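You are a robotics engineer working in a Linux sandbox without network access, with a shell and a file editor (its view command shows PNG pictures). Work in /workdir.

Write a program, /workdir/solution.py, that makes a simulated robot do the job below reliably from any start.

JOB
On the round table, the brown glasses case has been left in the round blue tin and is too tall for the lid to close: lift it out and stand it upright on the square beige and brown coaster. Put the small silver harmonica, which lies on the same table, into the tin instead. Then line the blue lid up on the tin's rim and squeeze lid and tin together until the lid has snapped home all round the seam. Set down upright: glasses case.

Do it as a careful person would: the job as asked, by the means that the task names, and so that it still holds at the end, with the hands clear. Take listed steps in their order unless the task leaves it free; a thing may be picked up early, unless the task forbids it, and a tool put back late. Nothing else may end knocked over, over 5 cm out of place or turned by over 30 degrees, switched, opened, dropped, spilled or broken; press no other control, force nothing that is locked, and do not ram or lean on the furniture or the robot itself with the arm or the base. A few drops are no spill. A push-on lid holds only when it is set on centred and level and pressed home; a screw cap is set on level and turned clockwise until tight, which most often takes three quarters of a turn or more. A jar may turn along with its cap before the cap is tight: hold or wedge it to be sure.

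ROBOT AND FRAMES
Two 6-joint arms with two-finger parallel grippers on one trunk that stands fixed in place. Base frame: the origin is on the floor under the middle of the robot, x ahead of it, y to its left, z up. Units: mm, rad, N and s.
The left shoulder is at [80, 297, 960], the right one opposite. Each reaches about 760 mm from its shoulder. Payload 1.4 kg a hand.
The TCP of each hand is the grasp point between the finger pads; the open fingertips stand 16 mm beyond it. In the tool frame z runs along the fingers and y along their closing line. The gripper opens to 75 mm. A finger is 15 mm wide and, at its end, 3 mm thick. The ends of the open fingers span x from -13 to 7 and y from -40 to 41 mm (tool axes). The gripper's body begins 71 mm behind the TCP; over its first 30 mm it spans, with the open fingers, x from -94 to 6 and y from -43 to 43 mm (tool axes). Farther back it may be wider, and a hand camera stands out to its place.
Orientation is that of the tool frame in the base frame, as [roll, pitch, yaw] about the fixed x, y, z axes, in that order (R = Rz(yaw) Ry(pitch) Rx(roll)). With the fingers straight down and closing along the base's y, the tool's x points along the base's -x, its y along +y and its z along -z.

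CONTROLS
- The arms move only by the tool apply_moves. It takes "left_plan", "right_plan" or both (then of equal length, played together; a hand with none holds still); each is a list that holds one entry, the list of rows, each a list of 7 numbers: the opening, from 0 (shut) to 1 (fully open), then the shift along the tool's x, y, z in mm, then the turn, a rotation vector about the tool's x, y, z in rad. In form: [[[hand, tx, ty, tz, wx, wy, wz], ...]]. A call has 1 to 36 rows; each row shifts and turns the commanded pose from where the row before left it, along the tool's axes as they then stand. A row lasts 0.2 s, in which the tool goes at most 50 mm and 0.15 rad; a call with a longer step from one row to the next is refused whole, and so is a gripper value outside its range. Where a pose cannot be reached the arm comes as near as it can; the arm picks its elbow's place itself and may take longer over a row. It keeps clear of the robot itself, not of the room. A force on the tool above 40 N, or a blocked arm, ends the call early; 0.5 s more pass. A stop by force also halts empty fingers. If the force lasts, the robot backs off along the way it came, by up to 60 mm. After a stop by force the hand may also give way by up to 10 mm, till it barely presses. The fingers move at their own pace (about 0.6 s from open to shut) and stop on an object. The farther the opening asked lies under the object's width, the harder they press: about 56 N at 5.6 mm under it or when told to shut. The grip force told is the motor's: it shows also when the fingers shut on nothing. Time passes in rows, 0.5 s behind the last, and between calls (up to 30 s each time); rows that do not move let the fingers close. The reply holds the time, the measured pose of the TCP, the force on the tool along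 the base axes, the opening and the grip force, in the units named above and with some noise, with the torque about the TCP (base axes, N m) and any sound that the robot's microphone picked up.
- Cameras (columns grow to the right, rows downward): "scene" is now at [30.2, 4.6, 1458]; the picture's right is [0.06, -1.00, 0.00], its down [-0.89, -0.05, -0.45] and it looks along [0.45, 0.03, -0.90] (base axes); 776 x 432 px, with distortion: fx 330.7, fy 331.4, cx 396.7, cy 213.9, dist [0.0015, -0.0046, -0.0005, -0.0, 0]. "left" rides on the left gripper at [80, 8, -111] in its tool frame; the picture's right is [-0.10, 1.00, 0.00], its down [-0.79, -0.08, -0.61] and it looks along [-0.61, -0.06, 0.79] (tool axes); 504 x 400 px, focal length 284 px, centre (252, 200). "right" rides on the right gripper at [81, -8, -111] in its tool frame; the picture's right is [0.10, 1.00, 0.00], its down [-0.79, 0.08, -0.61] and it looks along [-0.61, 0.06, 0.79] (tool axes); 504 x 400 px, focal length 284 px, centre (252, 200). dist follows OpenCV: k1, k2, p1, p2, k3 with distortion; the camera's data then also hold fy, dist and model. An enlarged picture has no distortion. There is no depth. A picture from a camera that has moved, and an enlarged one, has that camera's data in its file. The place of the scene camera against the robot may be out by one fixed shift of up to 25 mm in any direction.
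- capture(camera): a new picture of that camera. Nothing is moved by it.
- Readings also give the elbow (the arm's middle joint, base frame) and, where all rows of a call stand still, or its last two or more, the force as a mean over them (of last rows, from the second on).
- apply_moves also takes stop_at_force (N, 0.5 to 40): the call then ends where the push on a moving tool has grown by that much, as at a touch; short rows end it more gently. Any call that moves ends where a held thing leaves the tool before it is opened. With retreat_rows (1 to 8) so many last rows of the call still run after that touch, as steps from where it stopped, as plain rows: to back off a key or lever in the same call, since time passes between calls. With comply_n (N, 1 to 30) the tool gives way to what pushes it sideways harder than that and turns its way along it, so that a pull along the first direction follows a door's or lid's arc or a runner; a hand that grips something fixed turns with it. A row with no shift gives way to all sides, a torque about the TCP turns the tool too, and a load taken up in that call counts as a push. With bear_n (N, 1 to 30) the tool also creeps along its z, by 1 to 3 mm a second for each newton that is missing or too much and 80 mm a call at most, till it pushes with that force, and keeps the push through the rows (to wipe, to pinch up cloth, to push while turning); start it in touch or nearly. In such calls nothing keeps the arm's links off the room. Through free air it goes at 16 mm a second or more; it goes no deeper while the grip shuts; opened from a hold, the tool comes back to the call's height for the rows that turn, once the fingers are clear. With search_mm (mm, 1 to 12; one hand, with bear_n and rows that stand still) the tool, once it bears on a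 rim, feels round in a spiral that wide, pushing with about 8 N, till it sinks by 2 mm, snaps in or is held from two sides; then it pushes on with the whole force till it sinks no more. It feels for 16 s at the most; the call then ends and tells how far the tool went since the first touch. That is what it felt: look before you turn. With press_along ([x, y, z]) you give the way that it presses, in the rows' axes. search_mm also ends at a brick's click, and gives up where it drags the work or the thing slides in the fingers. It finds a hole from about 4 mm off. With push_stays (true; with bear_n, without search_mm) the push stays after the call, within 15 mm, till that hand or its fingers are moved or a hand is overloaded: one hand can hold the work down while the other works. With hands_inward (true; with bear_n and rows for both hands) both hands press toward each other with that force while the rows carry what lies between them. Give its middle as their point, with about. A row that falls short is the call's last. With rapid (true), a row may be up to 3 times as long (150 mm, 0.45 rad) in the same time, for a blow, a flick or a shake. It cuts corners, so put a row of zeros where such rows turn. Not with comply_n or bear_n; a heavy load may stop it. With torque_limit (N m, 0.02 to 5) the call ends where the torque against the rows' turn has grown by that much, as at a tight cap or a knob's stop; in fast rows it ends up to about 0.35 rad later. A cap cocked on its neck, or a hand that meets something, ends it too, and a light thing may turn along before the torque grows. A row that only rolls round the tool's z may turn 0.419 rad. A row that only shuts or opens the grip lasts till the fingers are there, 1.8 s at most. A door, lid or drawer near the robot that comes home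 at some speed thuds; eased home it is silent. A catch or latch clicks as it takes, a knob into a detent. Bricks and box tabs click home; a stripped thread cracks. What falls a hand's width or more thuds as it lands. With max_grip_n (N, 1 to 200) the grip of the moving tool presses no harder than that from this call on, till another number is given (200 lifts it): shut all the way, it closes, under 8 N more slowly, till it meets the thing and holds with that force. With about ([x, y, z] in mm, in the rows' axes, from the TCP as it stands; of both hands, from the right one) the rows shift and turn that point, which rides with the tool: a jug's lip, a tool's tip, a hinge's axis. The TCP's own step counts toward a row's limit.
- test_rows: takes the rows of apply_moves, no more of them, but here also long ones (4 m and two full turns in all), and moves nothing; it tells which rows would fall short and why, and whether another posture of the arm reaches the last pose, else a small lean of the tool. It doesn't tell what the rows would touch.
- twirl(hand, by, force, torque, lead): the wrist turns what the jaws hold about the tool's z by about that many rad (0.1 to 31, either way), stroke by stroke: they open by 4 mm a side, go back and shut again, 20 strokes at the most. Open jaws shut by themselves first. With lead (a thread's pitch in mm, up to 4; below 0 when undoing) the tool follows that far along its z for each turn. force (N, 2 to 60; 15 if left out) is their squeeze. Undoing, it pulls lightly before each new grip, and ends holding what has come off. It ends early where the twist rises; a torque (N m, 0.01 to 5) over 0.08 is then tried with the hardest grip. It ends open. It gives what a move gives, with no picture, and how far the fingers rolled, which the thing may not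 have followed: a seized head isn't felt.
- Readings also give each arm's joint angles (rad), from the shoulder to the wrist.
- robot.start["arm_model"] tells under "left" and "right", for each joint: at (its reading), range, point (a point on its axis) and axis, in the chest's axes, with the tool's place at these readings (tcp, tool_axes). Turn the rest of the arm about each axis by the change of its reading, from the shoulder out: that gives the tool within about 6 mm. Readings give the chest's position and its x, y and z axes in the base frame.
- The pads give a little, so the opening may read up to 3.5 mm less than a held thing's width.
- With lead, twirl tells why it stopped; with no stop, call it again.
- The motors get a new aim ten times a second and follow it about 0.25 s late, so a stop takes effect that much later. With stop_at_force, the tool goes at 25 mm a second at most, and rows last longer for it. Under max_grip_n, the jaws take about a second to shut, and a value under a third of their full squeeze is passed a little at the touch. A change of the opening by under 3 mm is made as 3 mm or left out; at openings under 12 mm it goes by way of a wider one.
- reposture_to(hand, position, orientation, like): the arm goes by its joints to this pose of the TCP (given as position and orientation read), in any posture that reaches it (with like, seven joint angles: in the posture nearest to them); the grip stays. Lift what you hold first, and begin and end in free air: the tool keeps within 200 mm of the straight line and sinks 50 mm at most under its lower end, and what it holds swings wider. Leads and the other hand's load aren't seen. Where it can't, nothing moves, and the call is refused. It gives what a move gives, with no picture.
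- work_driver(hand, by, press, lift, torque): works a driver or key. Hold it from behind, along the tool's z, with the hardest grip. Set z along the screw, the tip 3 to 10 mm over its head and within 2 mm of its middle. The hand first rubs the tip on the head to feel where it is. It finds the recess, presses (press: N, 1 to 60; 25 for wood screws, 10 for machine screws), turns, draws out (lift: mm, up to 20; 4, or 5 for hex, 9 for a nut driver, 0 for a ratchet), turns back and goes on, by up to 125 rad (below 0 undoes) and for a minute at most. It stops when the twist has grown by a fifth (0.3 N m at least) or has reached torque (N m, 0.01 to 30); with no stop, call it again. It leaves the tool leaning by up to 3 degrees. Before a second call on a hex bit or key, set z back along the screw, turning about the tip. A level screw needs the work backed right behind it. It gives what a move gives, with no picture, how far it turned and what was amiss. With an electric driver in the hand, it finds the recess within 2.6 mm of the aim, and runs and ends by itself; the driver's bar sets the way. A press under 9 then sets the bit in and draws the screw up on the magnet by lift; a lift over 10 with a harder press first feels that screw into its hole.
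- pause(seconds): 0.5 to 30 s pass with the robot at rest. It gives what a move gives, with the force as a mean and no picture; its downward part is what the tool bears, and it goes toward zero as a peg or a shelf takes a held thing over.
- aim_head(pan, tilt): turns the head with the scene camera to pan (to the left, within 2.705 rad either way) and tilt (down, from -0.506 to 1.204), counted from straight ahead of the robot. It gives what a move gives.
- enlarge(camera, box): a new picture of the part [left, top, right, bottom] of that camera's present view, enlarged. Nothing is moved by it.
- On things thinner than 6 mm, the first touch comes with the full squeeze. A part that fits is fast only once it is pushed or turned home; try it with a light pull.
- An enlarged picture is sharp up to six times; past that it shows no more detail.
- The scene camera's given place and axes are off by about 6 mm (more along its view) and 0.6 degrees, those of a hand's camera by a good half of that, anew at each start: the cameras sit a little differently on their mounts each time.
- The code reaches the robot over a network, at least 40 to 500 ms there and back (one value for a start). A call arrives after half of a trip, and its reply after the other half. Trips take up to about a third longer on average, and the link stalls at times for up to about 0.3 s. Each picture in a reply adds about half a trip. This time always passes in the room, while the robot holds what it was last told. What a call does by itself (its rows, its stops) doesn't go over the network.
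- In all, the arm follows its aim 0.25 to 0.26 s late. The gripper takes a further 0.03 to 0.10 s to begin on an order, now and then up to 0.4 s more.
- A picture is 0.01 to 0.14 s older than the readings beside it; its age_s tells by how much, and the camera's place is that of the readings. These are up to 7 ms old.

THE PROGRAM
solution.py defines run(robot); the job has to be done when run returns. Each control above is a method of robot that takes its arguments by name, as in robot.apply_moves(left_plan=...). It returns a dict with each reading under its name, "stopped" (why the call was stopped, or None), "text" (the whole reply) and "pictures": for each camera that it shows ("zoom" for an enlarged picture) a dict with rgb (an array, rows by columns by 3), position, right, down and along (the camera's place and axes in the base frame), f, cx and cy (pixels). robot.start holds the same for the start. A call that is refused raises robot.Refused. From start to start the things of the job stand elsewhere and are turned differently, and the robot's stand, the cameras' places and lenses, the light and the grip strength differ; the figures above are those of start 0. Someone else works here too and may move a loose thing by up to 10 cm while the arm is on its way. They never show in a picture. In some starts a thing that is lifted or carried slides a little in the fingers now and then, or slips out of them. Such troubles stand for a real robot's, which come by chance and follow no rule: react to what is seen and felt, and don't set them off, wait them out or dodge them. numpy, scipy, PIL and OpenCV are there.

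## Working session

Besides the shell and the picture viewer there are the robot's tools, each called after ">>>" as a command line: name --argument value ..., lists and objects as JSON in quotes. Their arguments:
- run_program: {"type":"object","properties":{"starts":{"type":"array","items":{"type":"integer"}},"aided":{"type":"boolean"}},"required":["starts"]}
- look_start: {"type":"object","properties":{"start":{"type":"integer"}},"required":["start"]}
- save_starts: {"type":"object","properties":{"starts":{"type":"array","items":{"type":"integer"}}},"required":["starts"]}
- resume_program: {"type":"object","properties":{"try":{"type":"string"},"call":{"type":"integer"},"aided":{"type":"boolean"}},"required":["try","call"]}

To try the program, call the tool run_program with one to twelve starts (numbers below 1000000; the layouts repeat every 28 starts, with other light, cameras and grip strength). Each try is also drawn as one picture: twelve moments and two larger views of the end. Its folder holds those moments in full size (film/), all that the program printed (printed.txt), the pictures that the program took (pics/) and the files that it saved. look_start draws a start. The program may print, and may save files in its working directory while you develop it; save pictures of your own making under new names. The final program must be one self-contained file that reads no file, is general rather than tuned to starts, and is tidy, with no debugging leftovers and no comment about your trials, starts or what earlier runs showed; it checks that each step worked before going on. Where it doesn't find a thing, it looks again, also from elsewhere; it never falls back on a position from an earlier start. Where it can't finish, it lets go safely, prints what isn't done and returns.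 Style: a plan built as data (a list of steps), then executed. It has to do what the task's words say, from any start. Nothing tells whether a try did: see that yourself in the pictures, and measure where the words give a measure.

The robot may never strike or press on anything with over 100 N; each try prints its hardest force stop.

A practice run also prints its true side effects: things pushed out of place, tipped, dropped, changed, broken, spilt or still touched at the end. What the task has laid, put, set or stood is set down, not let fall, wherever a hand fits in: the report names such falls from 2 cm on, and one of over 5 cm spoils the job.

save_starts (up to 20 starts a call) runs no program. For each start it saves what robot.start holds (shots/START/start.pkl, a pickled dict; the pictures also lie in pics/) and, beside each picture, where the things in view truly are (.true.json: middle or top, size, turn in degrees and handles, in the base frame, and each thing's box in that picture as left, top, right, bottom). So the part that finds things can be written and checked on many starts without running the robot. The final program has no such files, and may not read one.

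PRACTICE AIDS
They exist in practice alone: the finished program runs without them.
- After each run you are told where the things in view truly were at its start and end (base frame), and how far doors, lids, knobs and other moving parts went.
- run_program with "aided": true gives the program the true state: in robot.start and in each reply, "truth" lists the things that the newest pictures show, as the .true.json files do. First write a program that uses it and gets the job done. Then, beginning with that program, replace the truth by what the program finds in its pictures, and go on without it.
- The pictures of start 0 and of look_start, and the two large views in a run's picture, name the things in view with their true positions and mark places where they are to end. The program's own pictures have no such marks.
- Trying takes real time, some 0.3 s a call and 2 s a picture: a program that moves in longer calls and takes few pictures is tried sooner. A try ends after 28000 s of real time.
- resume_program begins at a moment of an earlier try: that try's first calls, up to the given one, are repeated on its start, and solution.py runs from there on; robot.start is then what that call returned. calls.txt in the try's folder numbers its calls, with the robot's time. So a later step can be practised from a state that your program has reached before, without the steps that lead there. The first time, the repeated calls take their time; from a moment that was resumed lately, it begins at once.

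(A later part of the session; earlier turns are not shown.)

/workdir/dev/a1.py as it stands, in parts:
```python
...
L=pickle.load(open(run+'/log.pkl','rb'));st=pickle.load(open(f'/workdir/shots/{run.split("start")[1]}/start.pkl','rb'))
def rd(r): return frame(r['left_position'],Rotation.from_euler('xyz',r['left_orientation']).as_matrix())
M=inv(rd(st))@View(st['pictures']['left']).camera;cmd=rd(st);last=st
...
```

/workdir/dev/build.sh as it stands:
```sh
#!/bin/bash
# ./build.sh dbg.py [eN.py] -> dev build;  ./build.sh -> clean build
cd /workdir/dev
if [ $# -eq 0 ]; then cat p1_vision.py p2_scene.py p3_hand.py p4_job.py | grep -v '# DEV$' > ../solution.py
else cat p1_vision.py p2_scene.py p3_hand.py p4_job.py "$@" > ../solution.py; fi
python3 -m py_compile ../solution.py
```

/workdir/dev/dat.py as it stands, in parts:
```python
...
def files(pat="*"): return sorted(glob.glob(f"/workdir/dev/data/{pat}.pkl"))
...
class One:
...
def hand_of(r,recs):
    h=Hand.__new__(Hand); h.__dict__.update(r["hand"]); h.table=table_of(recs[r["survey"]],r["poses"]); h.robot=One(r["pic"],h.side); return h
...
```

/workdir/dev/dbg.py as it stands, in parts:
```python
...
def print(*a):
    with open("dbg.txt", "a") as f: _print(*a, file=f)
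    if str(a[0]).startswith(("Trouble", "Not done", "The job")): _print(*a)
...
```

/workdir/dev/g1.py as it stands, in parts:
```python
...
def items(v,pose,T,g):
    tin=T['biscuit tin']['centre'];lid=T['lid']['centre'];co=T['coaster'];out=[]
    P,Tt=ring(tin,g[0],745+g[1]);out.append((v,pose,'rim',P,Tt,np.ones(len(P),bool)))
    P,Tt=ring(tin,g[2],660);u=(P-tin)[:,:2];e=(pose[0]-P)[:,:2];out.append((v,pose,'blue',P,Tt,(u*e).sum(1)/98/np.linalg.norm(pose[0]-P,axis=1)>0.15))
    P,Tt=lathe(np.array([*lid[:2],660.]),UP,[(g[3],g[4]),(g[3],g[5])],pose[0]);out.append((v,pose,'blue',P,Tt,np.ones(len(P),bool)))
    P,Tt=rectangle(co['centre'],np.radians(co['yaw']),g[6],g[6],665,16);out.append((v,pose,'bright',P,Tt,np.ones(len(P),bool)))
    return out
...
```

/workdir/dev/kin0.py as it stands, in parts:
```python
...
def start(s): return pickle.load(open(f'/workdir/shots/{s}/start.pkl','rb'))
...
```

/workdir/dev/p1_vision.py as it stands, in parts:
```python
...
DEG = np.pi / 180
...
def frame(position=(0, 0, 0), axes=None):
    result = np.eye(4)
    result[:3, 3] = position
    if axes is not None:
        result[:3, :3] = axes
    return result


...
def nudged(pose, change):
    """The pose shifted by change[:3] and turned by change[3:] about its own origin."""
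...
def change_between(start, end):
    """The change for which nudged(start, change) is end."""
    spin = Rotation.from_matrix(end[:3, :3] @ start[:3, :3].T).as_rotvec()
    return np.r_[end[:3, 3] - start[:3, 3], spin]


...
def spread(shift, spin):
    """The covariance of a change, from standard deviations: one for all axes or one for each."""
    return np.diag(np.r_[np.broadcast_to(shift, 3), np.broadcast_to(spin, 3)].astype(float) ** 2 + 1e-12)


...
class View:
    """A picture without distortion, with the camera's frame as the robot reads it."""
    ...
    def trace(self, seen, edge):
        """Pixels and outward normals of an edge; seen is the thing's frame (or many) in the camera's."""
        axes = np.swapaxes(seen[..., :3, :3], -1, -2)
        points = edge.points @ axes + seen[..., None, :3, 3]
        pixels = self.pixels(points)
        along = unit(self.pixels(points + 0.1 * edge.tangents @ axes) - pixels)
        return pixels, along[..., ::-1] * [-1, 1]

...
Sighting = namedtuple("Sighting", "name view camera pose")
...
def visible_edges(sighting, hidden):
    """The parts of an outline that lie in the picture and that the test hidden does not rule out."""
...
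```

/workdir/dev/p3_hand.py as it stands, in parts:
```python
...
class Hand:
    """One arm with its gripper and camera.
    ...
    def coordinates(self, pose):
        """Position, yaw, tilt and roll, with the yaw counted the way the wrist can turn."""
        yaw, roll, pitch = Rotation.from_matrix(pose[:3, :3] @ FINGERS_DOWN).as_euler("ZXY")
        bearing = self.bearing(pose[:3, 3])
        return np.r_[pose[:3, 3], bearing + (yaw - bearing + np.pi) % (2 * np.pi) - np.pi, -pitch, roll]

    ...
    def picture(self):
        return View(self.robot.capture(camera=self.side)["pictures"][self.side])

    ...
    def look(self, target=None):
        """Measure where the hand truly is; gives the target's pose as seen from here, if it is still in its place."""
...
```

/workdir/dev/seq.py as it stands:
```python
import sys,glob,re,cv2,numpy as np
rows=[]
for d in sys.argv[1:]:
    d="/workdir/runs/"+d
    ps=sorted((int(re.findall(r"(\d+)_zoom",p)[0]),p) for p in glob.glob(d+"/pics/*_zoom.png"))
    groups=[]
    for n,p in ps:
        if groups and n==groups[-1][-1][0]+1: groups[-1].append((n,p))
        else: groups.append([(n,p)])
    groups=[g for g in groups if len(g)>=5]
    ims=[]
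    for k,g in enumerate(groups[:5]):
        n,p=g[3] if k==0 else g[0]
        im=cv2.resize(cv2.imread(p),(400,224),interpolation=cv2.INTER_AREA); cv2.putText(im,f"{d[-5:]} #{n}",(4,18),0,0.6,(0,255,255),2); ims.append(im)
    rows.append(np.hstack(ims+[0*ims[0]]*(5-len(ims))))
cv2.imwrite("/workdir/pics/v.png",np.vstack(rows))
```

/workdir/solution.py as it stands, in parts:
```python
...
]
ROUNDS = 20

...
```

View /workdir/pics/v.png

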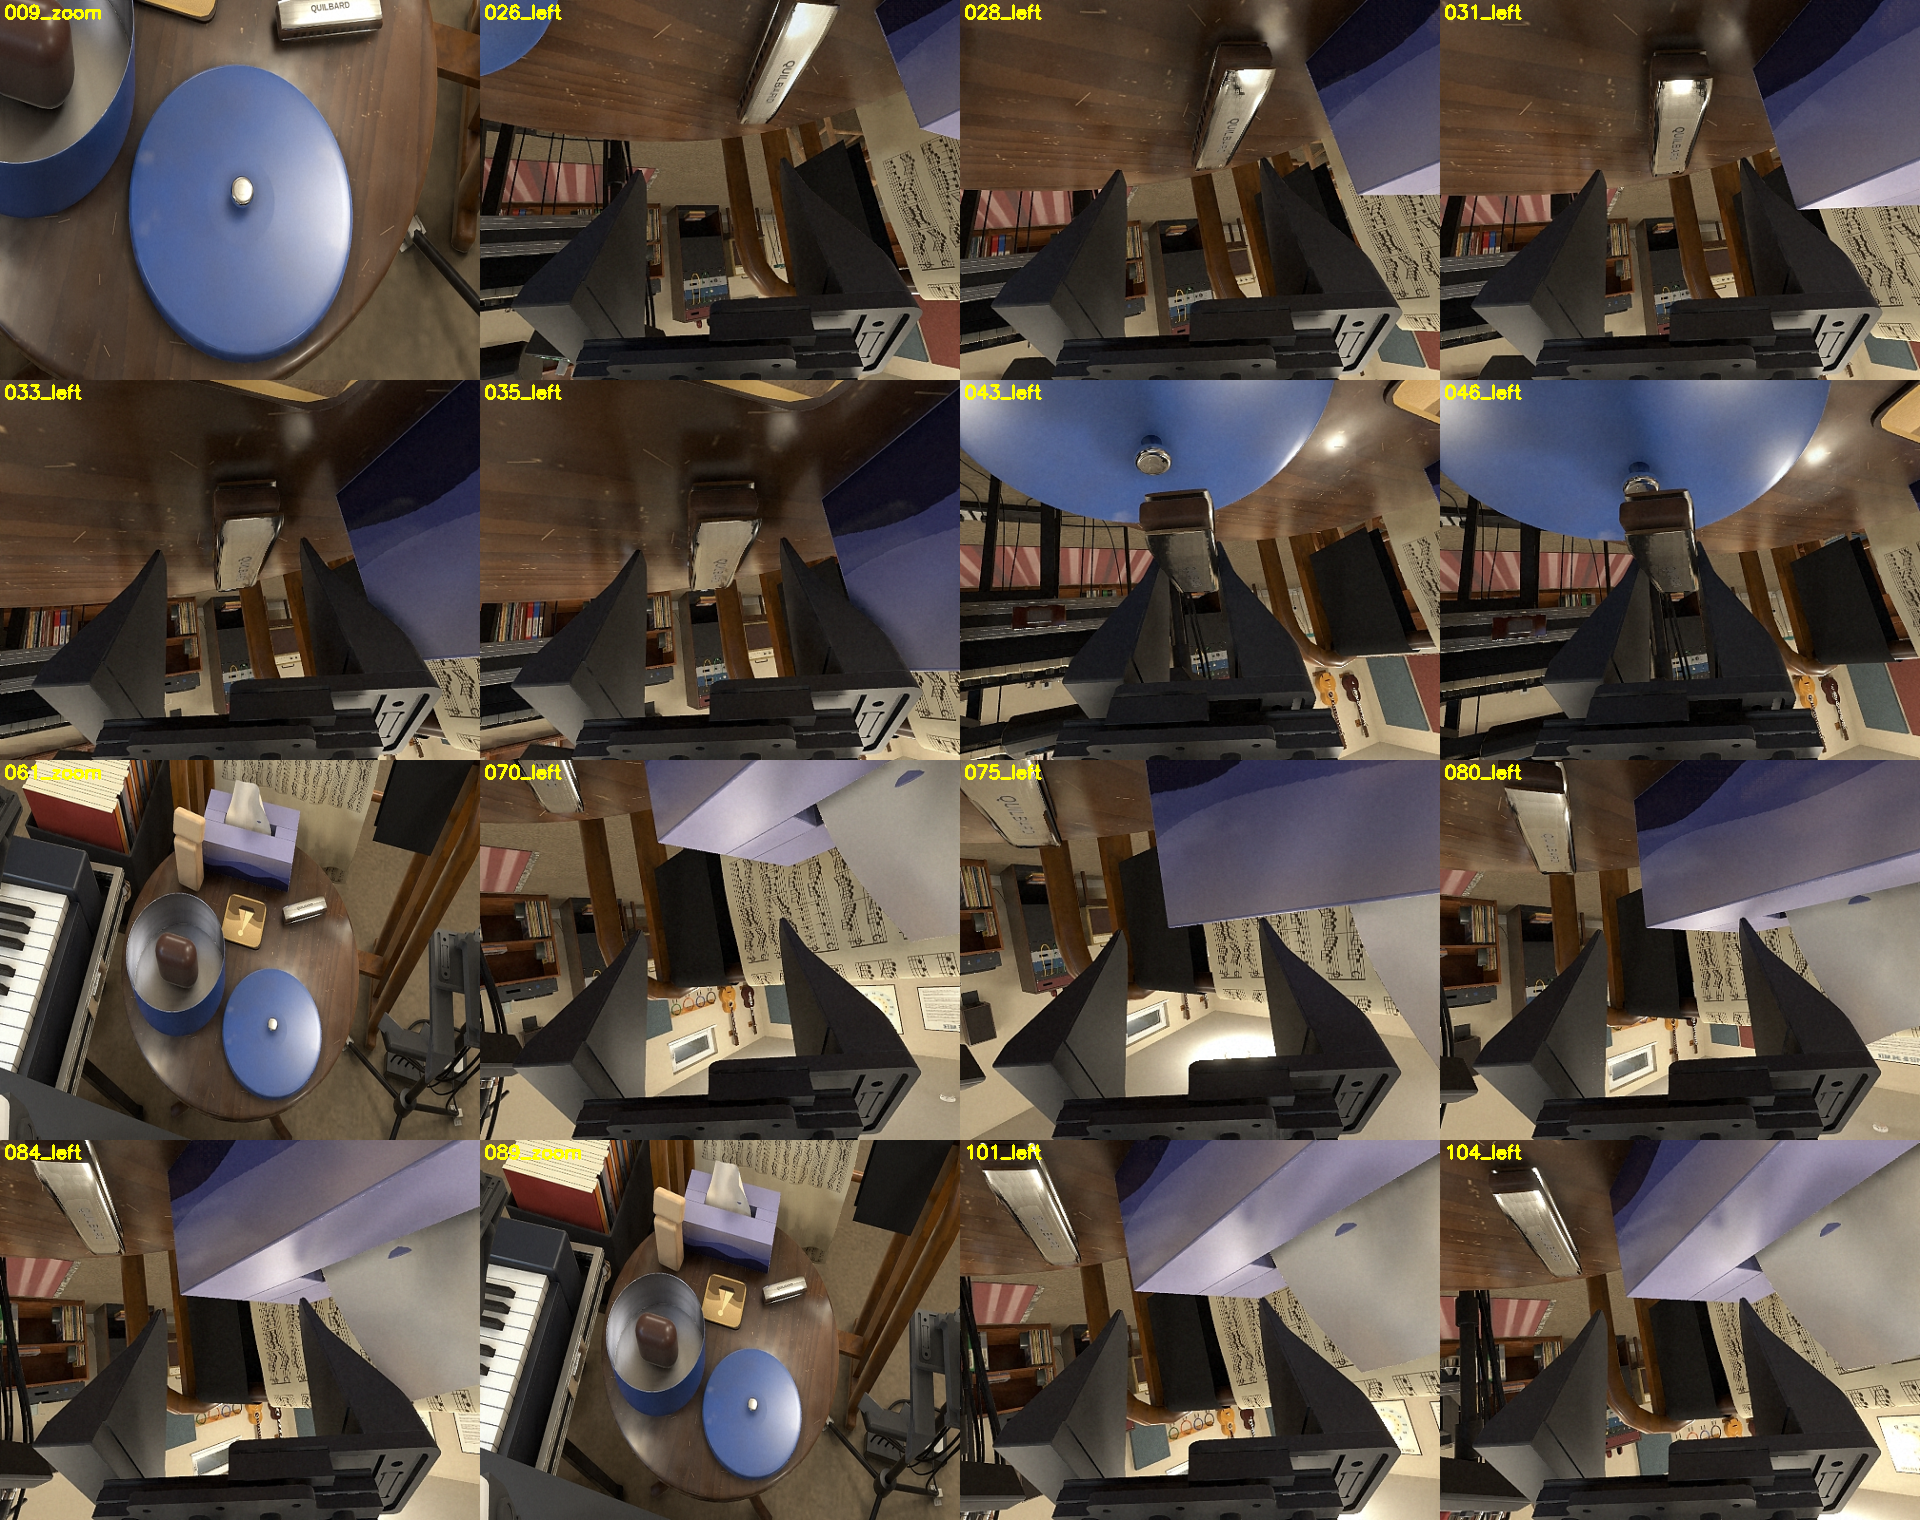

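```bash
cd /workdir/dev; ./build.sh dbg.py; python3 - <<'E'
s=open('/workdir/solution.py').read()
s=s.replace("ROUNDS = 20","ROUNDS = 4")
open('/workdir/solution.py','w').write(s)
E
```

```text
(no output)
```

>>> run_program --starts '[7010]' --aided true

```text
start 7010: the program ran to its end; ended at 182 s after 115 calls; force stops 0; side effects: none; picture: runs/029_start7010/film.png
truly, at the start (base frame, mm): glasses case middle [430.0, 230.0, 709.0], turned 90.0 degrees; coaster middle [565.0, 120.0, 662.0], turned 90.0 degrees; harmonica middle [549.0, -35.0, 670.0], turned -70.0 degrees; biscuit tin top [430.0, 230.0, 664.0], turned 90.0 degrees; biscuit tin middle [430.0, 230.0, 702.0], turned 90.0 degrees; controller piano seventh d key middle [290.0, 519.0, 758.0], slid to -0.0 (shut 0.0, open 10.0); controller piano seventh e key middle [315.0, 521.0, 758.0], slid to -0.0 (shut 0.0, open 10.0); controller piano seventh f key middle [335.0, 521.0, 758.0], slid to -0.0 (shut 0.0, open 10.0); controller piano seventh c key middle [264.0, 517.0, 758.0], slid to -0.0 (shut 0.0, open 10.0); controller piano sixth b key middle [245.0, 514.0, 758.0], slid to -0.0 (shut 0.0, open 10.0); controller piano seventh g key middle [360.0, 524.0, 758.0], slid to -0.0 (shut 0.0, open 10.0); controller piano sixth a key middle [220.0, 512.0, 758.0], slid to -0.0 (shut 0.0, open 10.0); controller piano seventh a key middle [385.0, 526.0, 758.0], slid to -0.0 (shut 0.0, open 10.0); controller piano sixth g key middle [195.0, 509.0, 758.0], slid to -0.0 (shut 0.0, open 10.0); controller piano seventh d sharp key middle [301.0, 554.0, 770.0], slid to -0.0 (shut 0.0, open 10.0); controller piano seventh c sharp key middle [273.0, 551.0, 770.0], slid to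 -0.0 (shut 0.0, open 10.0)
truly, at the end (base frame, mm): glasses case middle [567.0, 118.0, 710.0], turned 180.0 degrees; coaster middle [565.0, 120.0, 662.0], turned 90.0 degrees; harmonica middle [429.0, 230.0, 674.0], turned -29.0 degrees; biscuit tin top [430.0, 230.0, 664.0], turned 90.0 degrees; biscuit tin middle [430.0, 230.0, 702.0], turned 90.0 degrees; controller piano sixth b key middle [245.0, 514.0, 758.0], slid to -0.0 (shut 0.0, open 10.0); controller piano sixth a key middle [220.0, 512.0, 758.0], slid to -0.0 (shut 0.0, open 10.0); controller piano seventh c key middle [264.0, 517.0, 758.0], slid to -0.0 (shut 0.0, open 10.0); controller piano sixth a sharp key middle [231.0, 548.0, 770.0], slid to -0.0 (shut 0.0, open 10.0); controller piano sixth g key middle [195.0, 509.0, 758.0], slid to -0.0 (shut 0.0, open 10.0); controller piano seventh d key middle [290.0, 519.0, 758.0], slid to -0.0 (shut 0.0, open 10.0); controller piano seventh c sharp key middle [273.0, 551.0, 770.0], slid to -0.0 (shut 0.0, open 10.0); controller piano sixth g sharp key middle [205.0, 545.0, 770.0], slid to -0.0 (shut 0.0, open 10.0); controller piano sixth f key middle [170.0, 507.0, 758.0], slid to -0.0 (shut 0.0, open 10.0); controller piano seventh e key middle [315.0, 521.0, 758.0], slid to -0.0 (shut 0.0, open 10.0); controller piano sixth f sharp key middle [178.0, 543.0, 770.0], slid to -0.0 (shut 0.0, open 10.0)
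truly, parts that move: controller piano seventh d key slides from 0 (shut) to 10 (open) mm: -0 at the start, -0 to -0 on the way, -0 at the end; controller piano seventh e key slides from 0 (shut) to 10 (open) mm: -0 at the start, -0 to -0 on the way, -0 at the end; controller piano seventh f key slides from 0 (shut) to 10 (open) mm: -0 at the start, -0 to -0 on the way, -0 at the end; controller piano seventh c key slides from 0 (shut) to 10 (open) mm: -0 at the start, -0 to -0 on the way, -0 at the end; controller piano sixth b key slides from 0 (shut) to 10 (open) mm: -0 at the start, -0 to -0 on the way, -0 at the end; controller piano seventh g key slides from 0 (shut) to 10 (open) mm: -0 at the start, -0 to -0 on the way, -0 at the end; controller piano sixth a key slides from 0 (shut) to 10 (open) mm: -0 at the start, -0 to -0 on the way, -0 at the end; controller piano seventh a key slides from 0 (shut) to 10 (open) mm: -0 at the start, -0 to -0 on the way, -0 at the end
Trouble: the harmonica is not where it was
Not done: line the lid up and press it home
```

```bash
cd /workdir/dev; head -c 3500 ../runs/029_start7010/dbg.txt; echo; echo ----; cat replay.py | head -40; echo ----; cat dat.py; echo ----; cat mkdata.py; cat ../runs/028_start7010/pics/026_left.json; ls data | tr '\n' ' '; nproc
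```

```text
SURVEY#1 tin [420.4 228.  673.2] lid [ -41.4 -209.7    0. ] 0 coa [ 134.1 -110.7    0. ] -0 cas [0.6 0.5 4. ] 91 har [ 118.5 -265.1    0. ] 109 missing []
   TRUE tin [430. 230. 660.] coa [ 135. -110.    0.] 90/0 cas [0. 0. 4.] 90/0 har [ 119. -265.    0.] -70/0
    calibrated True [ 2.8  5.2  3.1 -0.1  0.1  0. ]
 look#2 l [400.2 158.2 924.8 -26.8  -7.2  -1.5] err [-5.3  1.  12.8  0.   1.4 -3.5] cas41/48 tab36/40 coa24/24 lid58/58 har32/32 tin49/49
    calibrated True [ 0.2  1.3  3.2  0.1  0.1 -0.1]
 look#3 r [321.8 -36.8 918.1  46.5  -2.8   0.7] err [-8.6  6.4  8.5  2.2 -2.4  3.3] cas21/24 tab47/49 coa32/32 lid63/66 har19/19 tin51/56
Next: bring the harmonica within easy reach of the tin
PICK harmonica left cost 45 gap 74 [536.6 -33.1 694.2 -60.7  35.   -0. ] off [ 4.5  0.8 21. ] goal [-50.2 -29.   17.5] 120 twist 10 leeway [ 41.8 220.2   0.4] [224.2  71.5   0.1]
 look#4 l [544.3 -25.  761.4 -61.   35.5   3.1] err [-5.7  7.9  8.4  1.6  0.  -4.3] lid8/8 tab19/22 har23/36
 look#5 l [535.4 -32.8 722.3 -61.6  34.6   0.4] err [-5.5  8.6  8.   1.8  0.1 -4.1] lid11/11 tab11/17 har4/36
 look#6 l [535.7 -32.4 722.1 -61.5  34.5   0.3] err [-5.2  9.   7.8  1.8  0.2 -4. ] lid11/11 tab11/17 har4/36
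Trouble: the harmonica is not where it was
SURVEY#7 tin [420.4 228.  673.2] lid [ -41.4 -209.7    0. ] 0 coa [ 134.2 -110.8    0. ] -0 cas [0.6 0.3 4. ] 91 har [ 199.5 -254.8    0. ] 107 missing []
   TRUE tin [430. 230. 660.] lid [ -40. -210.    0.] 90/0 coa [ 135. -110.    0.] 90/0 cas [0. 0. 4.] 90/0 har [ 200. -254.    0.] -73/0
Next: bring the harmonica within easy reach of the tin
PICK harmonica left cost 226 gap 74 [624.3 -51.3 692.5 -42.8  50.   -0. ] off [-24.7   3.1  19.4] goal [-50.2 -29.   17.5] 120 twist 30 leeway [ 11.  227.3   0.1] [237.6  67.1   0.1]
 look#8 l [622.6 -58.3 824.2 -42.7  50.7   0.3] err [-5.1  5.   7.6  1.8  0.2 -4. ] 
 look#9 l [619.6 -51.  714.4 -42.6  49.1   1.4] err [-7.2  2.9  4.2  3.  -0.5 -3.6] tab8/16 har31/36
 look#10 l [623.9 -52.4 694.8 -43.   49.8   0.3] err [-8.4  3.1  4.5  3.2 -0.1 -3.2] tab12/15 har29/33
    gripped gap 27.3 grip change [ 2.1  0.  -0.2  0.  -0.   0. ]
 look#11 l [347.2 -33.3 775.9 -60.1  50.1   1.4] err [-3.9  7.   4.5  3.5 -1.  -3.1] lid29/29 tab9/17
 look#12 l [339.6 -30.2 755.3 -59.7  50.    0. ] err [-3.6  9.2  6.1  3.3 -1.2 -2.7] lid24/24 tab17/17
 look#13 l [340.2 -30.2 726.7 -59.6  49.8  -0.2] err [-3.3 11.2  6.6  3.3 -1.2 -2.3] lid21/24 tab15/15
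SURVEY#14 tin [420.4 228.  673.2] lid [ -41.4 -209.7    0. ] 0 coa [ 134.2 -110.8    0. ] -0 cas [0.6 0.3 4. ] 91 har [ -89.4 -245.5   17. ] 120 missing []
   TRUE tin [430. 230. 660.] lid [ -40. -210.    0.] 90/0 coa [ 135. -110.    0.] 90/0 cas [0. 0. 4.] 90/0 har [ -88. -246.   16.] -59/4
Next: stand the glasses case on the coaster
PICK case left cost 33 gap 74 [421.  232.3 736.  -89.3  30.    0. ] off [ 4.  -0.  58.9] goal [0. 0. 5.] 180 twist 0 leeway [176.8 232.8   1.4] [ 80.6 231.3  -0.4]
 look#15 l [410.4 218.5 823.2 -89.8  33.4  -0.9] err [-5.8 -0.5 13.7 -0.3 -0.7 -3.3] cas29/29 tab18/27 coa12/12 lid30/37 har35/36 tin44/45
 look#16 l [423.  228.  799.8 -90.5  30.7  -0.2] err [-6.3 -2.2 13.8 -0.4 -0.5 -3.5] cas37/37 tab9/17 coa12/12 lid17/22 har22/27 tin39/40
 look#17 l [423.3 233.5 737.3 -89.5  29.7   0.1] err [-5.5 -3.8 13.9 -0.6 -0.3 -3.5] cas25/32 tin35/40
    gripped gap 43.3 grip change [-1.   0.  -0.8 -0.  -0.3  0. ]
    case slide -4.6
    case slide -1.9
 look#18 l [546.8 126.2 856.7  -0.9  28.8   2.3] err [-10.8   3.9   8.4  
----
# offline: rebuild (view, reading, state) for each hand capture in a run
import pickle,glob,os
def load_run(tag):
    run=glob.glob('/workdir/runs/'+tag+'*')[0]
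    return run,pickle.load(open(run+'/log.pkl','rb'))
def states(run): return sorted((int(f.split('state')[-1][:-4]),f) for f in glob.glob(run+'/state*.pkl'))
----
import glob,pickle,os,sys
os.environ["OMP_NUM_THREADS"]=os.environ["OPENBLAS_NUM_THREADS"]="1"
exec("".join(l for f in ("p1_vision.py","p2_scene.py","p3_hand.py","p4_job.py") for l in open("/workdir/dev/"+f) if not l.rstrip().endswith("# DEV")))
np.set_printoptions(precision=2, suppress=True, linewidth=200)
NAMES = {"tin": "biscuit tin", "lid": "lid", "coaster": "coaster", "case": "glasses case", "harmonica": "harmonica"}
def files(pat="*"): return sorted(glob.glob(f"/workdir/dev/data/{pat}.pkl"))
def table_of(s,poses=None):
    t=Table.__new__(Table); t.poses=dict(s["poses"]); t.camera=s["camera"]; t.lens=s["lens"]; t.overview=View(s["pics"][0]); t.free_width=None; t.lid_has_snapped=False; t.map_clutter()
    if poses: t.poses=dict(poses)
    return t
class One:
    def __init__(s,pic,side): s.r={"pictures":{side:pic}}
    def capture(s,**k): return s.r
def hand_of(r,recs):
    h=Hand.__new__(Hand); h.__dict__.update(r["hand"]); h.table=table_of(recs[r["survey"]],r["poses"]); h.robot=One(r["pic"],h.side); return h
def true_place(r,name,t):
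    T=r["truth"]; u=T["biscuit tin"]["centre"]; m=T[NAMES[name]]
    return t.place("tin")+np.r_[m["centre"][0]-u[0],m["centre"][1]-u[1],m["foot_top_z"][0]-660]
----
import sys,glob,pickle,os,copy,tempfile,numpy as np
from multiprocessing import Pool
def one(d):
    L=pickle.load(open(d+"/log.pkl","rb")); S=pickle.load(open(d+"/start.pkl","rb"))
    src=open(d+"/solution.py").read().split("# ======== dev harness")[0]
    G={}; exec(compile(src,"sol","exec"),G)
    class R:
        start=S; n=0
        class Refused(Exception): pass
        def __getattr__(s,name):
            def call(**k):
                n,_,r,T=L[s.n]; assert n==name,(d,s.n,n,name); s.n+=1; return r
            return call
    rob=R(); recs=[]
    H,J=G["Hand"],G["Job"]
    H.debug=lambda *a,**k:None; G["print"]=lambda *a:None
    def rep(job,missing):
        t=job.table
        pics=[]; k=rob.n-1
        while L[k][0]=="enlarge": pics.insert(0,L[k][2]["pictures"]["zoom"]); k-=1
        recs.append(dict(kind="survey",call=rob.n,poses=dict(t.poses),camera=t.camera,pics=pics,overview=t.overview.rgb,truth=L[rob.n-1][3],lens=t.lens))
    J.report=rep
    look=H.look
    def l(h,target=None):
        if not h.calibrated and h.opening==1: h.calibrate()
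        rec=dict(kind="look",call=rob.n+1,target=target,hand={k:copy.copy(v) for k,v in h.__dict__.items() if k not in("robot","table")},poses=dict(h.table.poses),camera=h.table.camera,pic=L[rob.n][2]["pictures"][h.side],truth=L[rob.n][3],survey=max(i for i,r in enumerate(recs) if r["kind"]=="survey"))
        rec["hand"]["reply"]={k:v for k,v in h.reply.items() if k not in("pictures","truth")}
        recs.append(rec); rec["result"]="trouble"
        rec["result"]=look(h,target); rec["error"]=h.error
        return rec["result"]
    H.look=l
    try: G["run"](rob)
    except Exception as e: print(d,"stopped",repr(e)[:100])
    pickle.dump(recs,open("data/"+d.split("/")[-1]+".pkl","wb")); return d[-12:],len(recs),rob.n==len(L)
if __name__=="__main__":
    ds=[d for run in sys.argv[1:] for d in sorted(glob.glob(f"/workdir/runs/{int(run):03d}_start*"))]
    with Pool(os.cpu_count()) as p: print(p.map(one,ds,1))
{"position": [484.1, 79.1, 793.0], "right": [0.8698, 0.4837, 0.0975], "down": [0.046, -0.2763, 0.96], "along": [0.4912, -0.8305, -0.2626], "f": 284.0, "cx": 252.0, "cy": 200.0, "age_s": 0.027}013_start2.pkl 013_start3.pkl 013_start4.pkl 013_start5.pkl 013_start6.pkl 013_start7.pkl 014_start10.pkl 014_start11.pkl 014_start12.pkl 014_start13.pkl 014_start14.pkl 014_start15.pkl 014_start8.pkl 014_start9.pkl 018_start10.pkl 018_start11.pkl 018_start12.pkl 018_start2.pkl 018_start5.pkl 018_start6.pkl 019_start16.pkl 019_start17.pkl 019_start18.pkl 019_start20.pkl 019_start22.pkl 019_start23.pkl 019_start26.pkl 019_start5.pkl 020_start24.pkl 020_start25.pkl 020_start27.pkl 020_start28.pkl 020_start29.pkl 020_start30.pkl 020_start31.pkl 020_start32.pkl 020_start33.pkl 020_start34.pkl 020_start35.pkl 020_start36.pkl 021_start37.pkl 021_start38.pkl 021_start39.pkl 021_start40.pkl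 021_start41.pkl 021_start61.pkl 024_start1001.pkl 024_start3045.pkl 2
```

```bash
cd /workdir/dev; python3 mkdata.py 25 26 29 2>&1 | tail -3; cat > w1.py <<'E'
from dat import *
import json
np.set_printoptions(precision=1)
recs=pickle.load(open("data/029_start7010.pkl","rb")); S=pickle.load(open("../runs/029_start7010/start.pkl","rb"))
D="/workdir/runs/028_start7010/pics/"
def pic(n):
    p=json.load(open(D+n+".json")); p["rgb"]=cv2.imread(D+n+".png")[:,:,::-1].copy(); return p
h=hand_of(recs[3],recs)
r0=frame(S["left_position"],Rotation.from_euler("xyz",S["left_orientation"]).as_matrix())
m0=inv(r0)@View(S["pictures"]["left"]).camera
def vec(v): return np.r_[v[:3], np.degrees(v[3:])]
def goto(p,moves):
    before=h.reading
    r=View(p).camera@inv(m0)
    h.reply=dict(h.reply,left_position=r[:3,3],left_orientation=Rotation.from_matrix(r[:3,:3]).as_euler("xyz"))
    c=change_between(before,r); way=min(norm(c[:3])/200+norm(c[3:]),1.2)
    h.error=h.error+np.r_[np.cross(h.error[3:],150*(r-before)[:3,2]),0,0,0]
    if moves: h.doubt=h.doubt+spread(0.8+3.5*way,(0.25+0.7*way)*DEG)+(moves-1)*spread(0.9,0.27*DEG)
    h.robot=One(p,"left")
loc=Hand.locate
ims=[]
def locate(s,view,doubt):
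    fit,poses=loc(s,view,doubt)
    print("    fit sd",vec(np.sqrt(np.diag(doubt))),"err",vec(fit.values[:6]),{n:(fit.matched[n],fit.visible[n]) for n in fit.visible})
    im=view.rgb.copy()
    for n,p in poses.items():
        sg=Sighting(n,view,nudged(s.reading,fit.values[:6])@s.mount,p)
        for e in visible_edges(sg,None):
            for u,v in view.trace(inv(sg.camera)@p,e)[0]: cv2.circle(im,(int(u),int(v)),2,(255,0,0),-1)
    ims.append(im[:,:,::-1]); return fit,poses
if __name__=="__main__":
  Hand.locate=locate
  for n,mv in (("026_left",0),("028_left",1),("031_left",1),("033_left",1),("035_left",1)):
    goto(pic(n),mv); print(n,vec(h.coordinates(h.reading)))
    try: p=h.look("harmonica"); print("  ->",p[:3,3],vec(h.error))
    except Trouble as t: print("  ->",t)
  ims+=[0*ims[0]]*(-len(ims)%4)
  cv2.imwrite("/workdir/pics/v.png",np.vstack([np.hstack(ims[i:i+4]) for i in range(0,len(ims),4)]))
E
python3 w1.py
```

```text
[('25_start1001', 30, True), ('26_start1001', 30, True), ('/026_start38', 35, True), ('/026_start47', 29, True), ('/026_start49', 29, True), ('29_start7010', 27, True)]
026_left [551.7 -32.7 753.3 -56.4  37.2   2.3]
    fit sd [7.2 7.2 7.1 1.5 1.6 1.6] err [-7.   4.3  5.3  1.3 -0.1 -4.4] {np.str_('harmonica'): (0, 36), np.str_('lid'): (7, 7), np.str_('table'): (20, 23)}
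    fit sd [10.1 10.  10.   2.5  2.5  2.6] err [-41.4 -16.8   2.6  -3.7   4.8  -3.7] {np.str_('harmonica'): (30, 32), np.str_('lid'): (1, 11), np.str_('table'): (16, 22)}
  -> [540.5 -36.4 673.2] [-41.4 -16.8   2.6  -3.7   4.8  -3.7]
028_left [580.1 -14.2 719.6 -57.2  35.2   5.9]
    fit sd [3.5 3.4 3.2 1.3 1.1 1.5] err [-37.2 -15.9   2.2  -3.7   5.   -3.5] {np.str_('harmonica'): (13, 36), np.str_('lid'): (0, 10), np.str_('table'): (7, 18)}
    fit sd [7.8 7.8 7.7 2.4 2.3 2.5] err [-59.  -24.8   6.7  -1.8   4.4  -2.5] {np.str_('harmonica'): (33, 36), np.str_('lid'): (0, 13), np.str_('table'): (10, 19)}
  -> [540.5 -35.9 673.2] [-59.  -24.8   6.7  -1.8   4.4  -2.5]
031_left [598.5  -7.4 716.4 -59.1  35.3   5.1]
    fit sd [3.2 3.4 2.5 1.  1.1 1.9] err [-61.7 -24.2   7.2  -1.6   4.3  -1.6] {np.str_('harmonica'): (30, 36), np.str_('lid'): (0, 11), np.str_('table'): (10, 20)}
    fit sd [7.7 7.8 7.4 2.3 2.3 2.8] err [-63.3 -23.7   7.5  -1.4   4.4  -1. ] {np.str_('harmonica'): (29, 36), np.str_('lid'): (0, 11), np.str_('table'): (10, 20)}
  -> [539.2 -37.  673.2] [-63.3 -23.7   7.5  -1.4   4.4  -1. ]
033_left [601.1 -10.3 687.4 -60.7  35.8   4.5]
    fit sd [3.3 3.7 2.8 1.1 1.1 2. ] err [-67.5 -21.2  10.4  -0.1   4.   -1.7] {np.str_('harmonica'): (36, 36), np.str_('lid'): (3, 12), np.str_('table'): (4, 16)}
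  -> [540.9 -36.9 673.2] [-67.5 -21.2  10.4  -0.1   4.   -1.7]
035_left [605.6 -12.8 685.6 -59.6  37.    3.5]
    fit sd [1.8 2.7 1.6 0.7 0.9 1.1] err [-68.5 -20.9  10.6   0.2   3.9  -2. ] {np.str_('harmonica'): (35, 36), np.str_('lid'): (1, 12), np.str_('table'): (8, 16)}
  -> [541.2 -37.3 673.2] [-68.5 -20.9  10.6   0.2   3.9  -2. ]
```

View /workdir/pics/v.png

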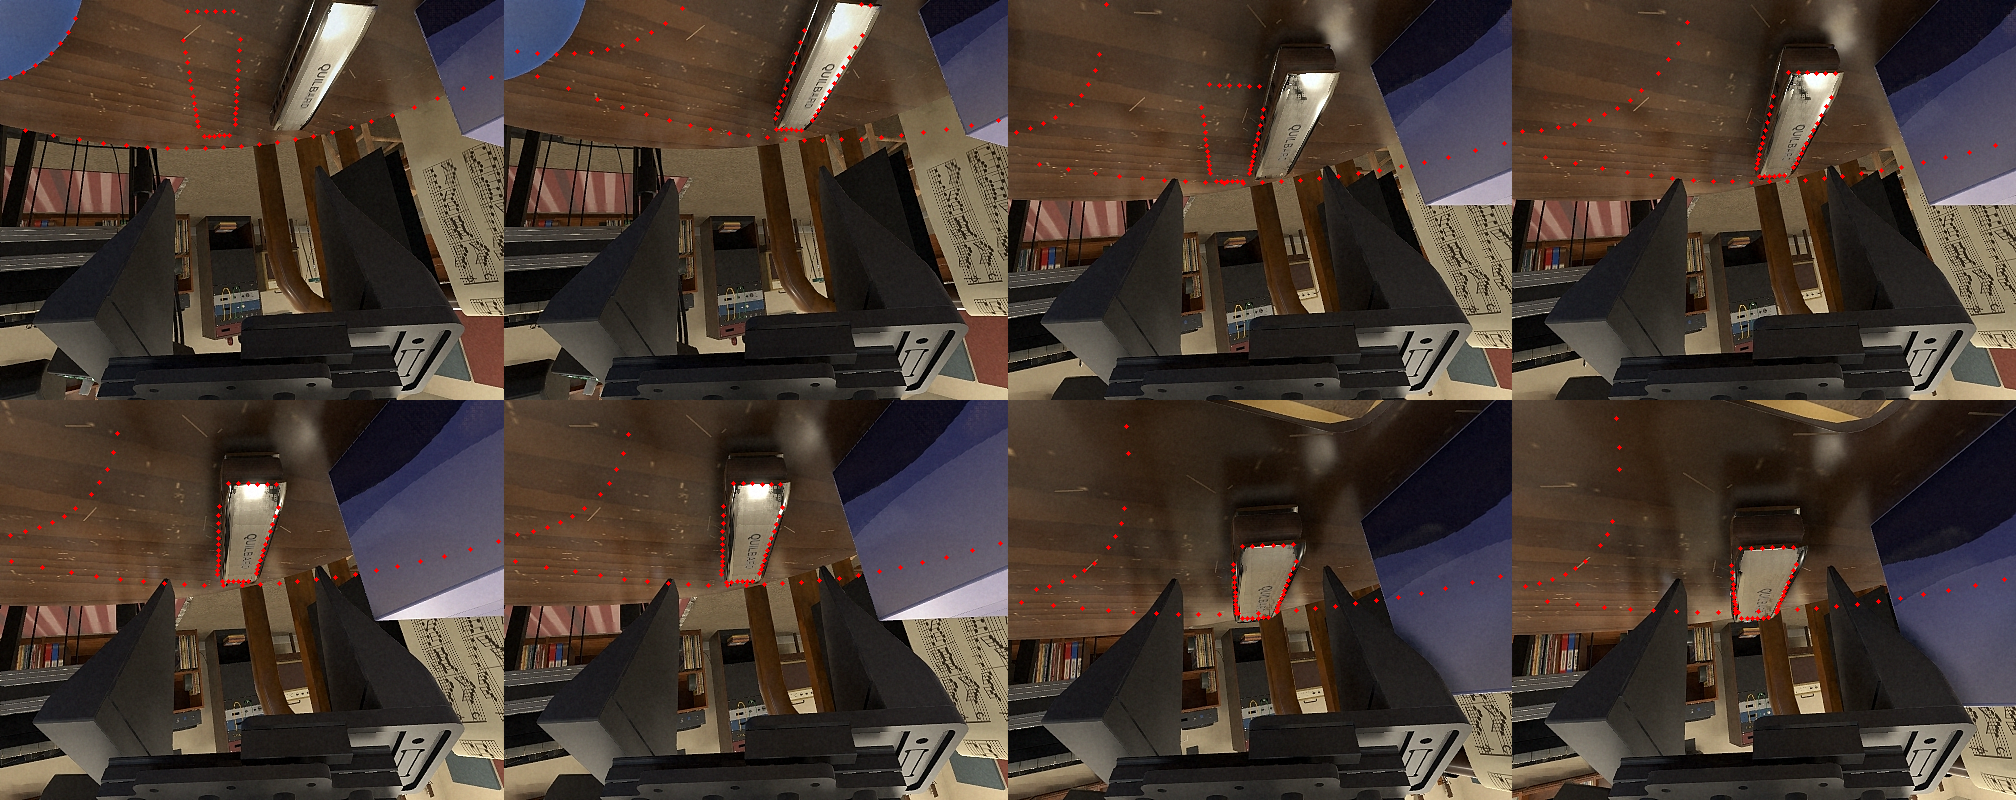

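```bash
cd /workdir/dev
cat > w2.py <<'E'
from dat import *
from multiprocessing import Pool
np.set_printoptions(precision=1)
def vec(v): return np.r_[v[:3], np.degrees(v[3:])]
def one(f):
    recs=pickle.load(open(f,"rb")); out=[]; first={}
    for i,r in enumerate(recs):
        if r["kind"]!="look": continue
        try: h=hand_of(r,recs)
        except Exception as e: continue
        if not hasattr(h,"load"): continue
        view=h.picture(); fits=[]
        for d in (h.doubt,h.doubt+spread(7,2*DEG)):
            fit,poses=h.locate(view,d); fits.append(fit)
            if sum(fit.matched.values())>=0.65*sum(fit.visible.values()): break
        first.setdefault(h.side,fits[-1].values[:6])
        out.append(dict(f=f[18:-4],i=i,target=r["target"],load=h.load,side=h.side,prior=h.error,doubt=h.doubt,fits=[(x.values[:6],{str(n):(x.matched[n],x.visible[n]) for n in x.visible}) for x in fits],first=first[h.side]))
    return out
if __name__=="__main__":
    with Pool(2) as p: res=sum(p.map(one,files("0*"),1),[])
    pickle.dump(res,open("/tmp/w2.pkl","wb")); print(len(res))
E
time python3 w2.py; python3 seq.py 028_start7011 027_start7005
```

```text
1308
real	3m2.805s
user	5m45.113s
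sys	0m13.497s
```

View /workdir/pics/v.png

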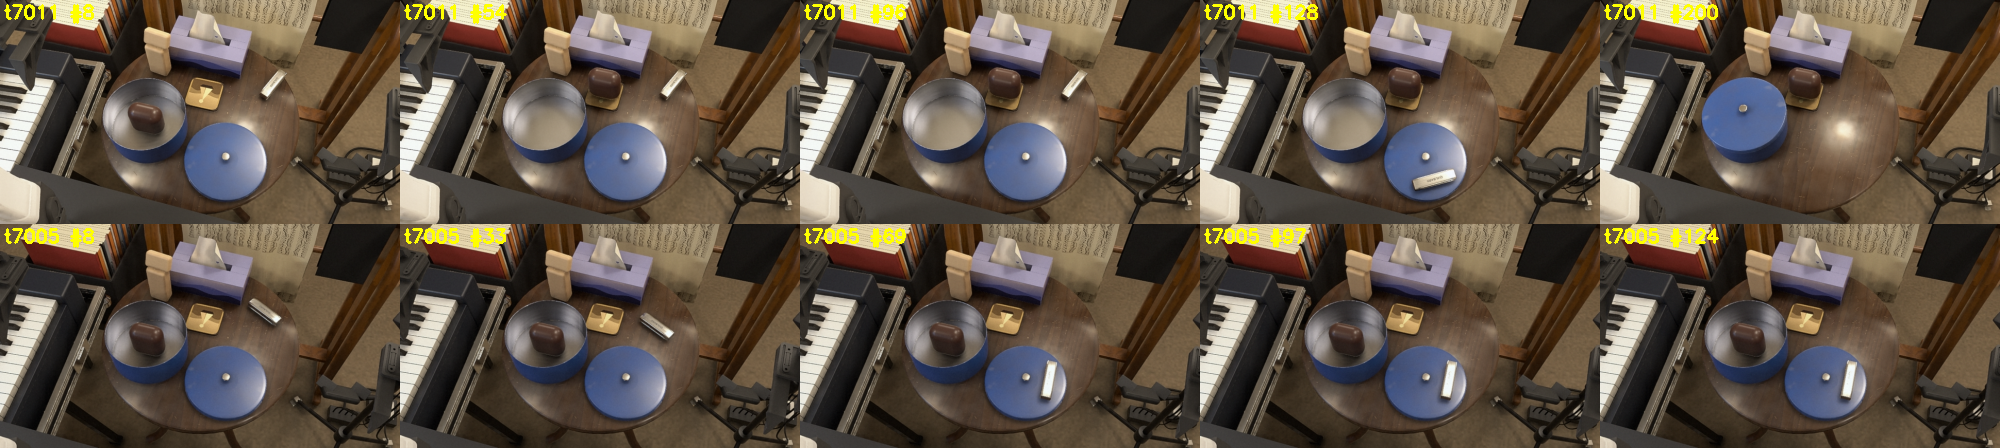

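```bash
cd /workdir/dev; cat > w3.py <<'E'
import pickle,numpy as np
from numpy.linalg import norm,inv
np.set_printoptions(precision=1,suppress=True,linewidth=200)
R=pickle.load(open("/tmp/w2.pkl","rb"))
def vec(v): return np.r_[v[:3], np.degrees(v[3:])]
T=[r for r in R if r["target"]]
j=np.array([norm((r["fits"][-1][0]-r["prior"])[:3]) for r in T]); a=np.array([np.degrees(norm((r["fits"][-1][0]-r["prior"])[3:])) for r in T]); d=np.array([norm((r["fits"][-1][0]-r["first"])[:3]) for r in T])
q=[50,90,99,100]
print(len(T),"jump",np.percentile(j,q),"ang",np.percentile(a,q),"from first",np.percentile(d,q))
for r,jj,dd in zip(T,j,d):
    if len(r["fits"])>1 or jj>17 or dd>26:
        print(r["f"],r["i"],r["side"][0],r["target"][:3],(r["load"] or "-")[:3],"sd%.0f dd%.0f"%(np.sqrt(r["doubt"][0,0]),dd)," | ".join("j%.0f/%.1f "%(norm((e-r["prior"])[:3]),np.degrees(norm((e-r["prior"])[3:])))+" ".join(f"{n[:3]}{m}/{v}" for n,(m,v) in s.items()) for e,s in r["fits"]))
E
python3 w3.py; python3 - <<'E'
import cv2,numpy as np,glob
d="/workdir/runs/028_start7011/pics/"
names=[p for p in sorted(glob.glob(d+"*_left.png")+glob.glob(d+"*_right.png")) if 58<int(p.split("/")[-1][:3])<96]
ims=[]
for n in names:
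    im=cv2.resize(cv2.imread(n),(400,318),interpolation=cv2.INTER_AREA); cv2.putText(im,n.split("/")[-1],(4,18),0,0.6,(0,255,255),2); ims.append(im)
ims+=[0*ims[0]]*(-len(ims)%4)
cv2.imwrite("/workdir/pics/v.png",np.vstack([np.hstack(ims[i:i+4]) for i in range(0,len(ims),4)]))
E
```

```text
1195 jump [ 1.4  8.5 16.9 35.6] ang [0.3 1.8 3.3 5.6] from first [ 7.6 12.3 21.5 36.4]
013_start2 20 l coa cas sd5 dd4 j3/0.8 tab9/17 har23/36 tin1/25 coa0/20 lid24/26 | j4/1.4 tab10/17 har25/36 tin2/26 coa1/20 lid24/27
013_start2 22 l cas - sd10 dd7 j7/1.3 tab23/26 tin3/3 coa10/10 cas4/42 lid35/35 | j7/1.4 tab23/26 tin3/3 coa10/10 cas4/42 lid35/35
013_start2 24 l cas - sd12 dd8 j7/1.2 tab21/24 tin5/5 coa10/10 cas4/42 lid36/36 | j7/1.2 tab21/24 tin5/5 coa10/10 cas4/42 lid36/36
013_start2 26 l cas - sd14 dd6 j5/1.5 tab22/24 tin6/6 coa10/10 cas2/42 lid38/39 | j5/1.5 tab22/24 tin6/6 coa10/10 cas2/42 lid38/39
013_start2 28 l cas - sd16 dd7 j6/1.4 tab20/23 tin6/6 coa11/11 cas4/46 lid37/39 | j6/1.4 tab20/23 tin6/6 coa11/11 cas5/46 lid37/39
013_start2 32 l cas - sd19 dd6 j5/1.6 tab22/24 tin6/6 coa10/10 cas1/42 lid37/39 | j5/1.6 tab22/24 tin6/6 coa10/10 cas1/42 lid37/39
013_start2 34 l cas - sd20 dd7 j6/1.4 tab20/23 tin6/6 coa10/10 cas6/44 lid37/39 | j6/1.4 tab20/23 tin6/6 coa10/10 cas6/44 lid37/39
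013_start2 36 l cas - sd21 dd7 j6/1.4 tab20/23 tin6/6 coa11/11 cas5/45 lid37/39 | j6/1.4 tab21/23 tin6/6 coa11/11 cas5/45 lid37/39
013_start2 40 l cas - sd23 dd7 j7/1.3 tab21/24 tin5/5 coa10/10 cas6/44 lid35/36 | j7/1.3 tab21/24 tin5/5 coa10/10 cas6/44 lid35/36
013_start5 5 r har - sd4 dd34 j10/3.3 tab3/17 har4/24 tin18/20 coa8/16 lid1/18 | j29/2.8 tab12/18 har28/36 tin16/29 coa15/28
013_start7 5 r har - sd3 dd11 j2/0.6 tab7/10 har18/36 lid1/1 coa12/13 | j3/1.2 tab6/10 har17/36 lid1/1 coa12/13
014_start11 3 l har - sd7 dd11 j5/2.2 tab13/13 har3/27 | j4/2.7 tab13/13 har3/27
018_start10 3 l har - sd7 dd9 j11/2.0 tab16/21 har0/36 lid6/6 | j9/2.6 tab16/21 har0/36 lid6/6
018_start11 29 l lid - sd8 dd9 j19/5.0 tab8/8 tin19/19 coa14/18 cas21/23 lid43/43
018_start5 4 r har - sd4 dd24 j4/0.4 tab5/15 har5/35 coa15/23 | j12/1.7 tab11/14 har34/36 coa22/23
019_start16 7 l har - sd3 dd10 j2/0.4 tab5/12 har17/36 lid7/7 coa13/13 | j3/0.5 tab5/12 har17/36 lid7/7 coa13/13
019_start20 3 r har - sd8 dd25 j18/3.3 tab11/13 har32/36 coa9/9
019_start20 5 r har - sd3 dd27 j2/0.6 tab6/10 har23/36 coa3/3
019_start23 4 l har - sd4 dd15 j1/0.3 tab9/9 har3/36 coa31/31 | j2/0.9 tab9/9 har3/36 coa31/31
019_start5 8 r lid har sd3 dd17 j2/0.4 tab22/22 lid24/39 tin9/27 coa16/23 | j4/1.1 tab22/22 lid24/38 tin11/25 coa16/23
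020_start25 20 l tin har sd6 dd5 j18/3.6 tab20/23 tin38/38 coa5/7 cas16/16 lid21/21
020_start30 3 r har - sd8 dd11 j12/3.0 tab11/16 har2/36 tin30/39 coa39/40 | j12/3.3 tab12/16 har2/36 tin28/39 coa39/40
020_start32 3 r har - sd8 dd5 j2/0.7 tab14/14 har0/36 coa9/9 | j2/0.9 tab14/14 har0/36 coa9/9
020_start35 3 r har - sd8 dd9 j9/2.0 tab14/14 har0/36 coa13/13 | j8/2.6 tab14/14 har0/36 coa14/14
021_start38 10 l cas - sd8 dd2 j18/2.6 tab22/30 har27/29 tin43/43 coa12/12 cas27/27 lid27/36
021_start38 13 l coa cas sd6 dd6 j13/2.8 tab11/13 coa4/14 | j13/3.3 tab11/13 coa4/14
021_start38 18 l coa cas sd6 dd6 j14/2.8 tab11/12 coa2/12 | j13/3.3 tab9/12 coa3/7
021_start39 18 l lid - sd8 dd10 j21/5.6 tab7/8 tin19/21 coa15/20 cas25/27 lid43/43
024_start1001 6 l lid har sd5 dd17 j0/0.2 tab9/15 lid0/18 | j20/2.8 tab9/15 lid10/17
024_start1001 7 l lid har sd6 dd36 j4/0.5 tab10/13 lid12/21 | j26/2.9 tab9/13 lid20/22
024_start1001 8 l lid har sd4 dd36 j2/0.7 tab10/14 lid19/19
024_start1001 9 l lid har sd3 dd36 j5/2.0 tab7/12 lid23/23
024_start1001 11 l cas - sd8 dd4 j36/2.1 tab22/27 har22/28 tin40/41 coa12/12 cas26/28 lid32/37
024_start3045 4 l har - sd4 dd8 j2/0.5 tab10/16 har7/36 lid15/15 coa4/4 | j1/0.6 tab11/17 har8/36 lid15/15 coa2/2
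024_start3045 8 r har - sd2 dd7 j1/0.2 tab13/19 har30/33 tin16/32 coa6/22 lid10/11 | j1/0.3 tab13/19 har31/33 tin16/32 coa6/22 lid10/11
025_start1001 6 l lid har sd5 dd13 j11/2.1 tab9/17 lid12/17 | j15/2.3 tab10/16 lid12/17
025_start1001 7 l lid har sd6 dd29 j2/0.6 tab7/14 lid13/19 | j20/2.2 tab8/14 lid21/21
025_start1001 8 l lid har sd3 dd30 j2/0.7 tab11/15 lid19/19
025_start1001 9 l lid har sd3 dd31 j4/2.1 tab11/17 lid24/24
025_start1001 10 l lid har sd3 dd32 j1/0.5 tab7/11 lid25/25
025_start1001 12 l cas - sd8 dd4 j30/2.5 tab22/27 har24/28 tin42/43 coa13/13 cas27/28 lid31/37
029_start7010 4 l har - sd3 dd10 j1/0.2 tab12/19 har4/36 lid11/11 | j1/0.4 tab12/19 har4/36 lid11/11
029_start7010 13 l cas - sd8 dd2 j18/3.7 tab18/27 har35/36 tin44/45 coa12/12 cas29/29 lid30/37
```

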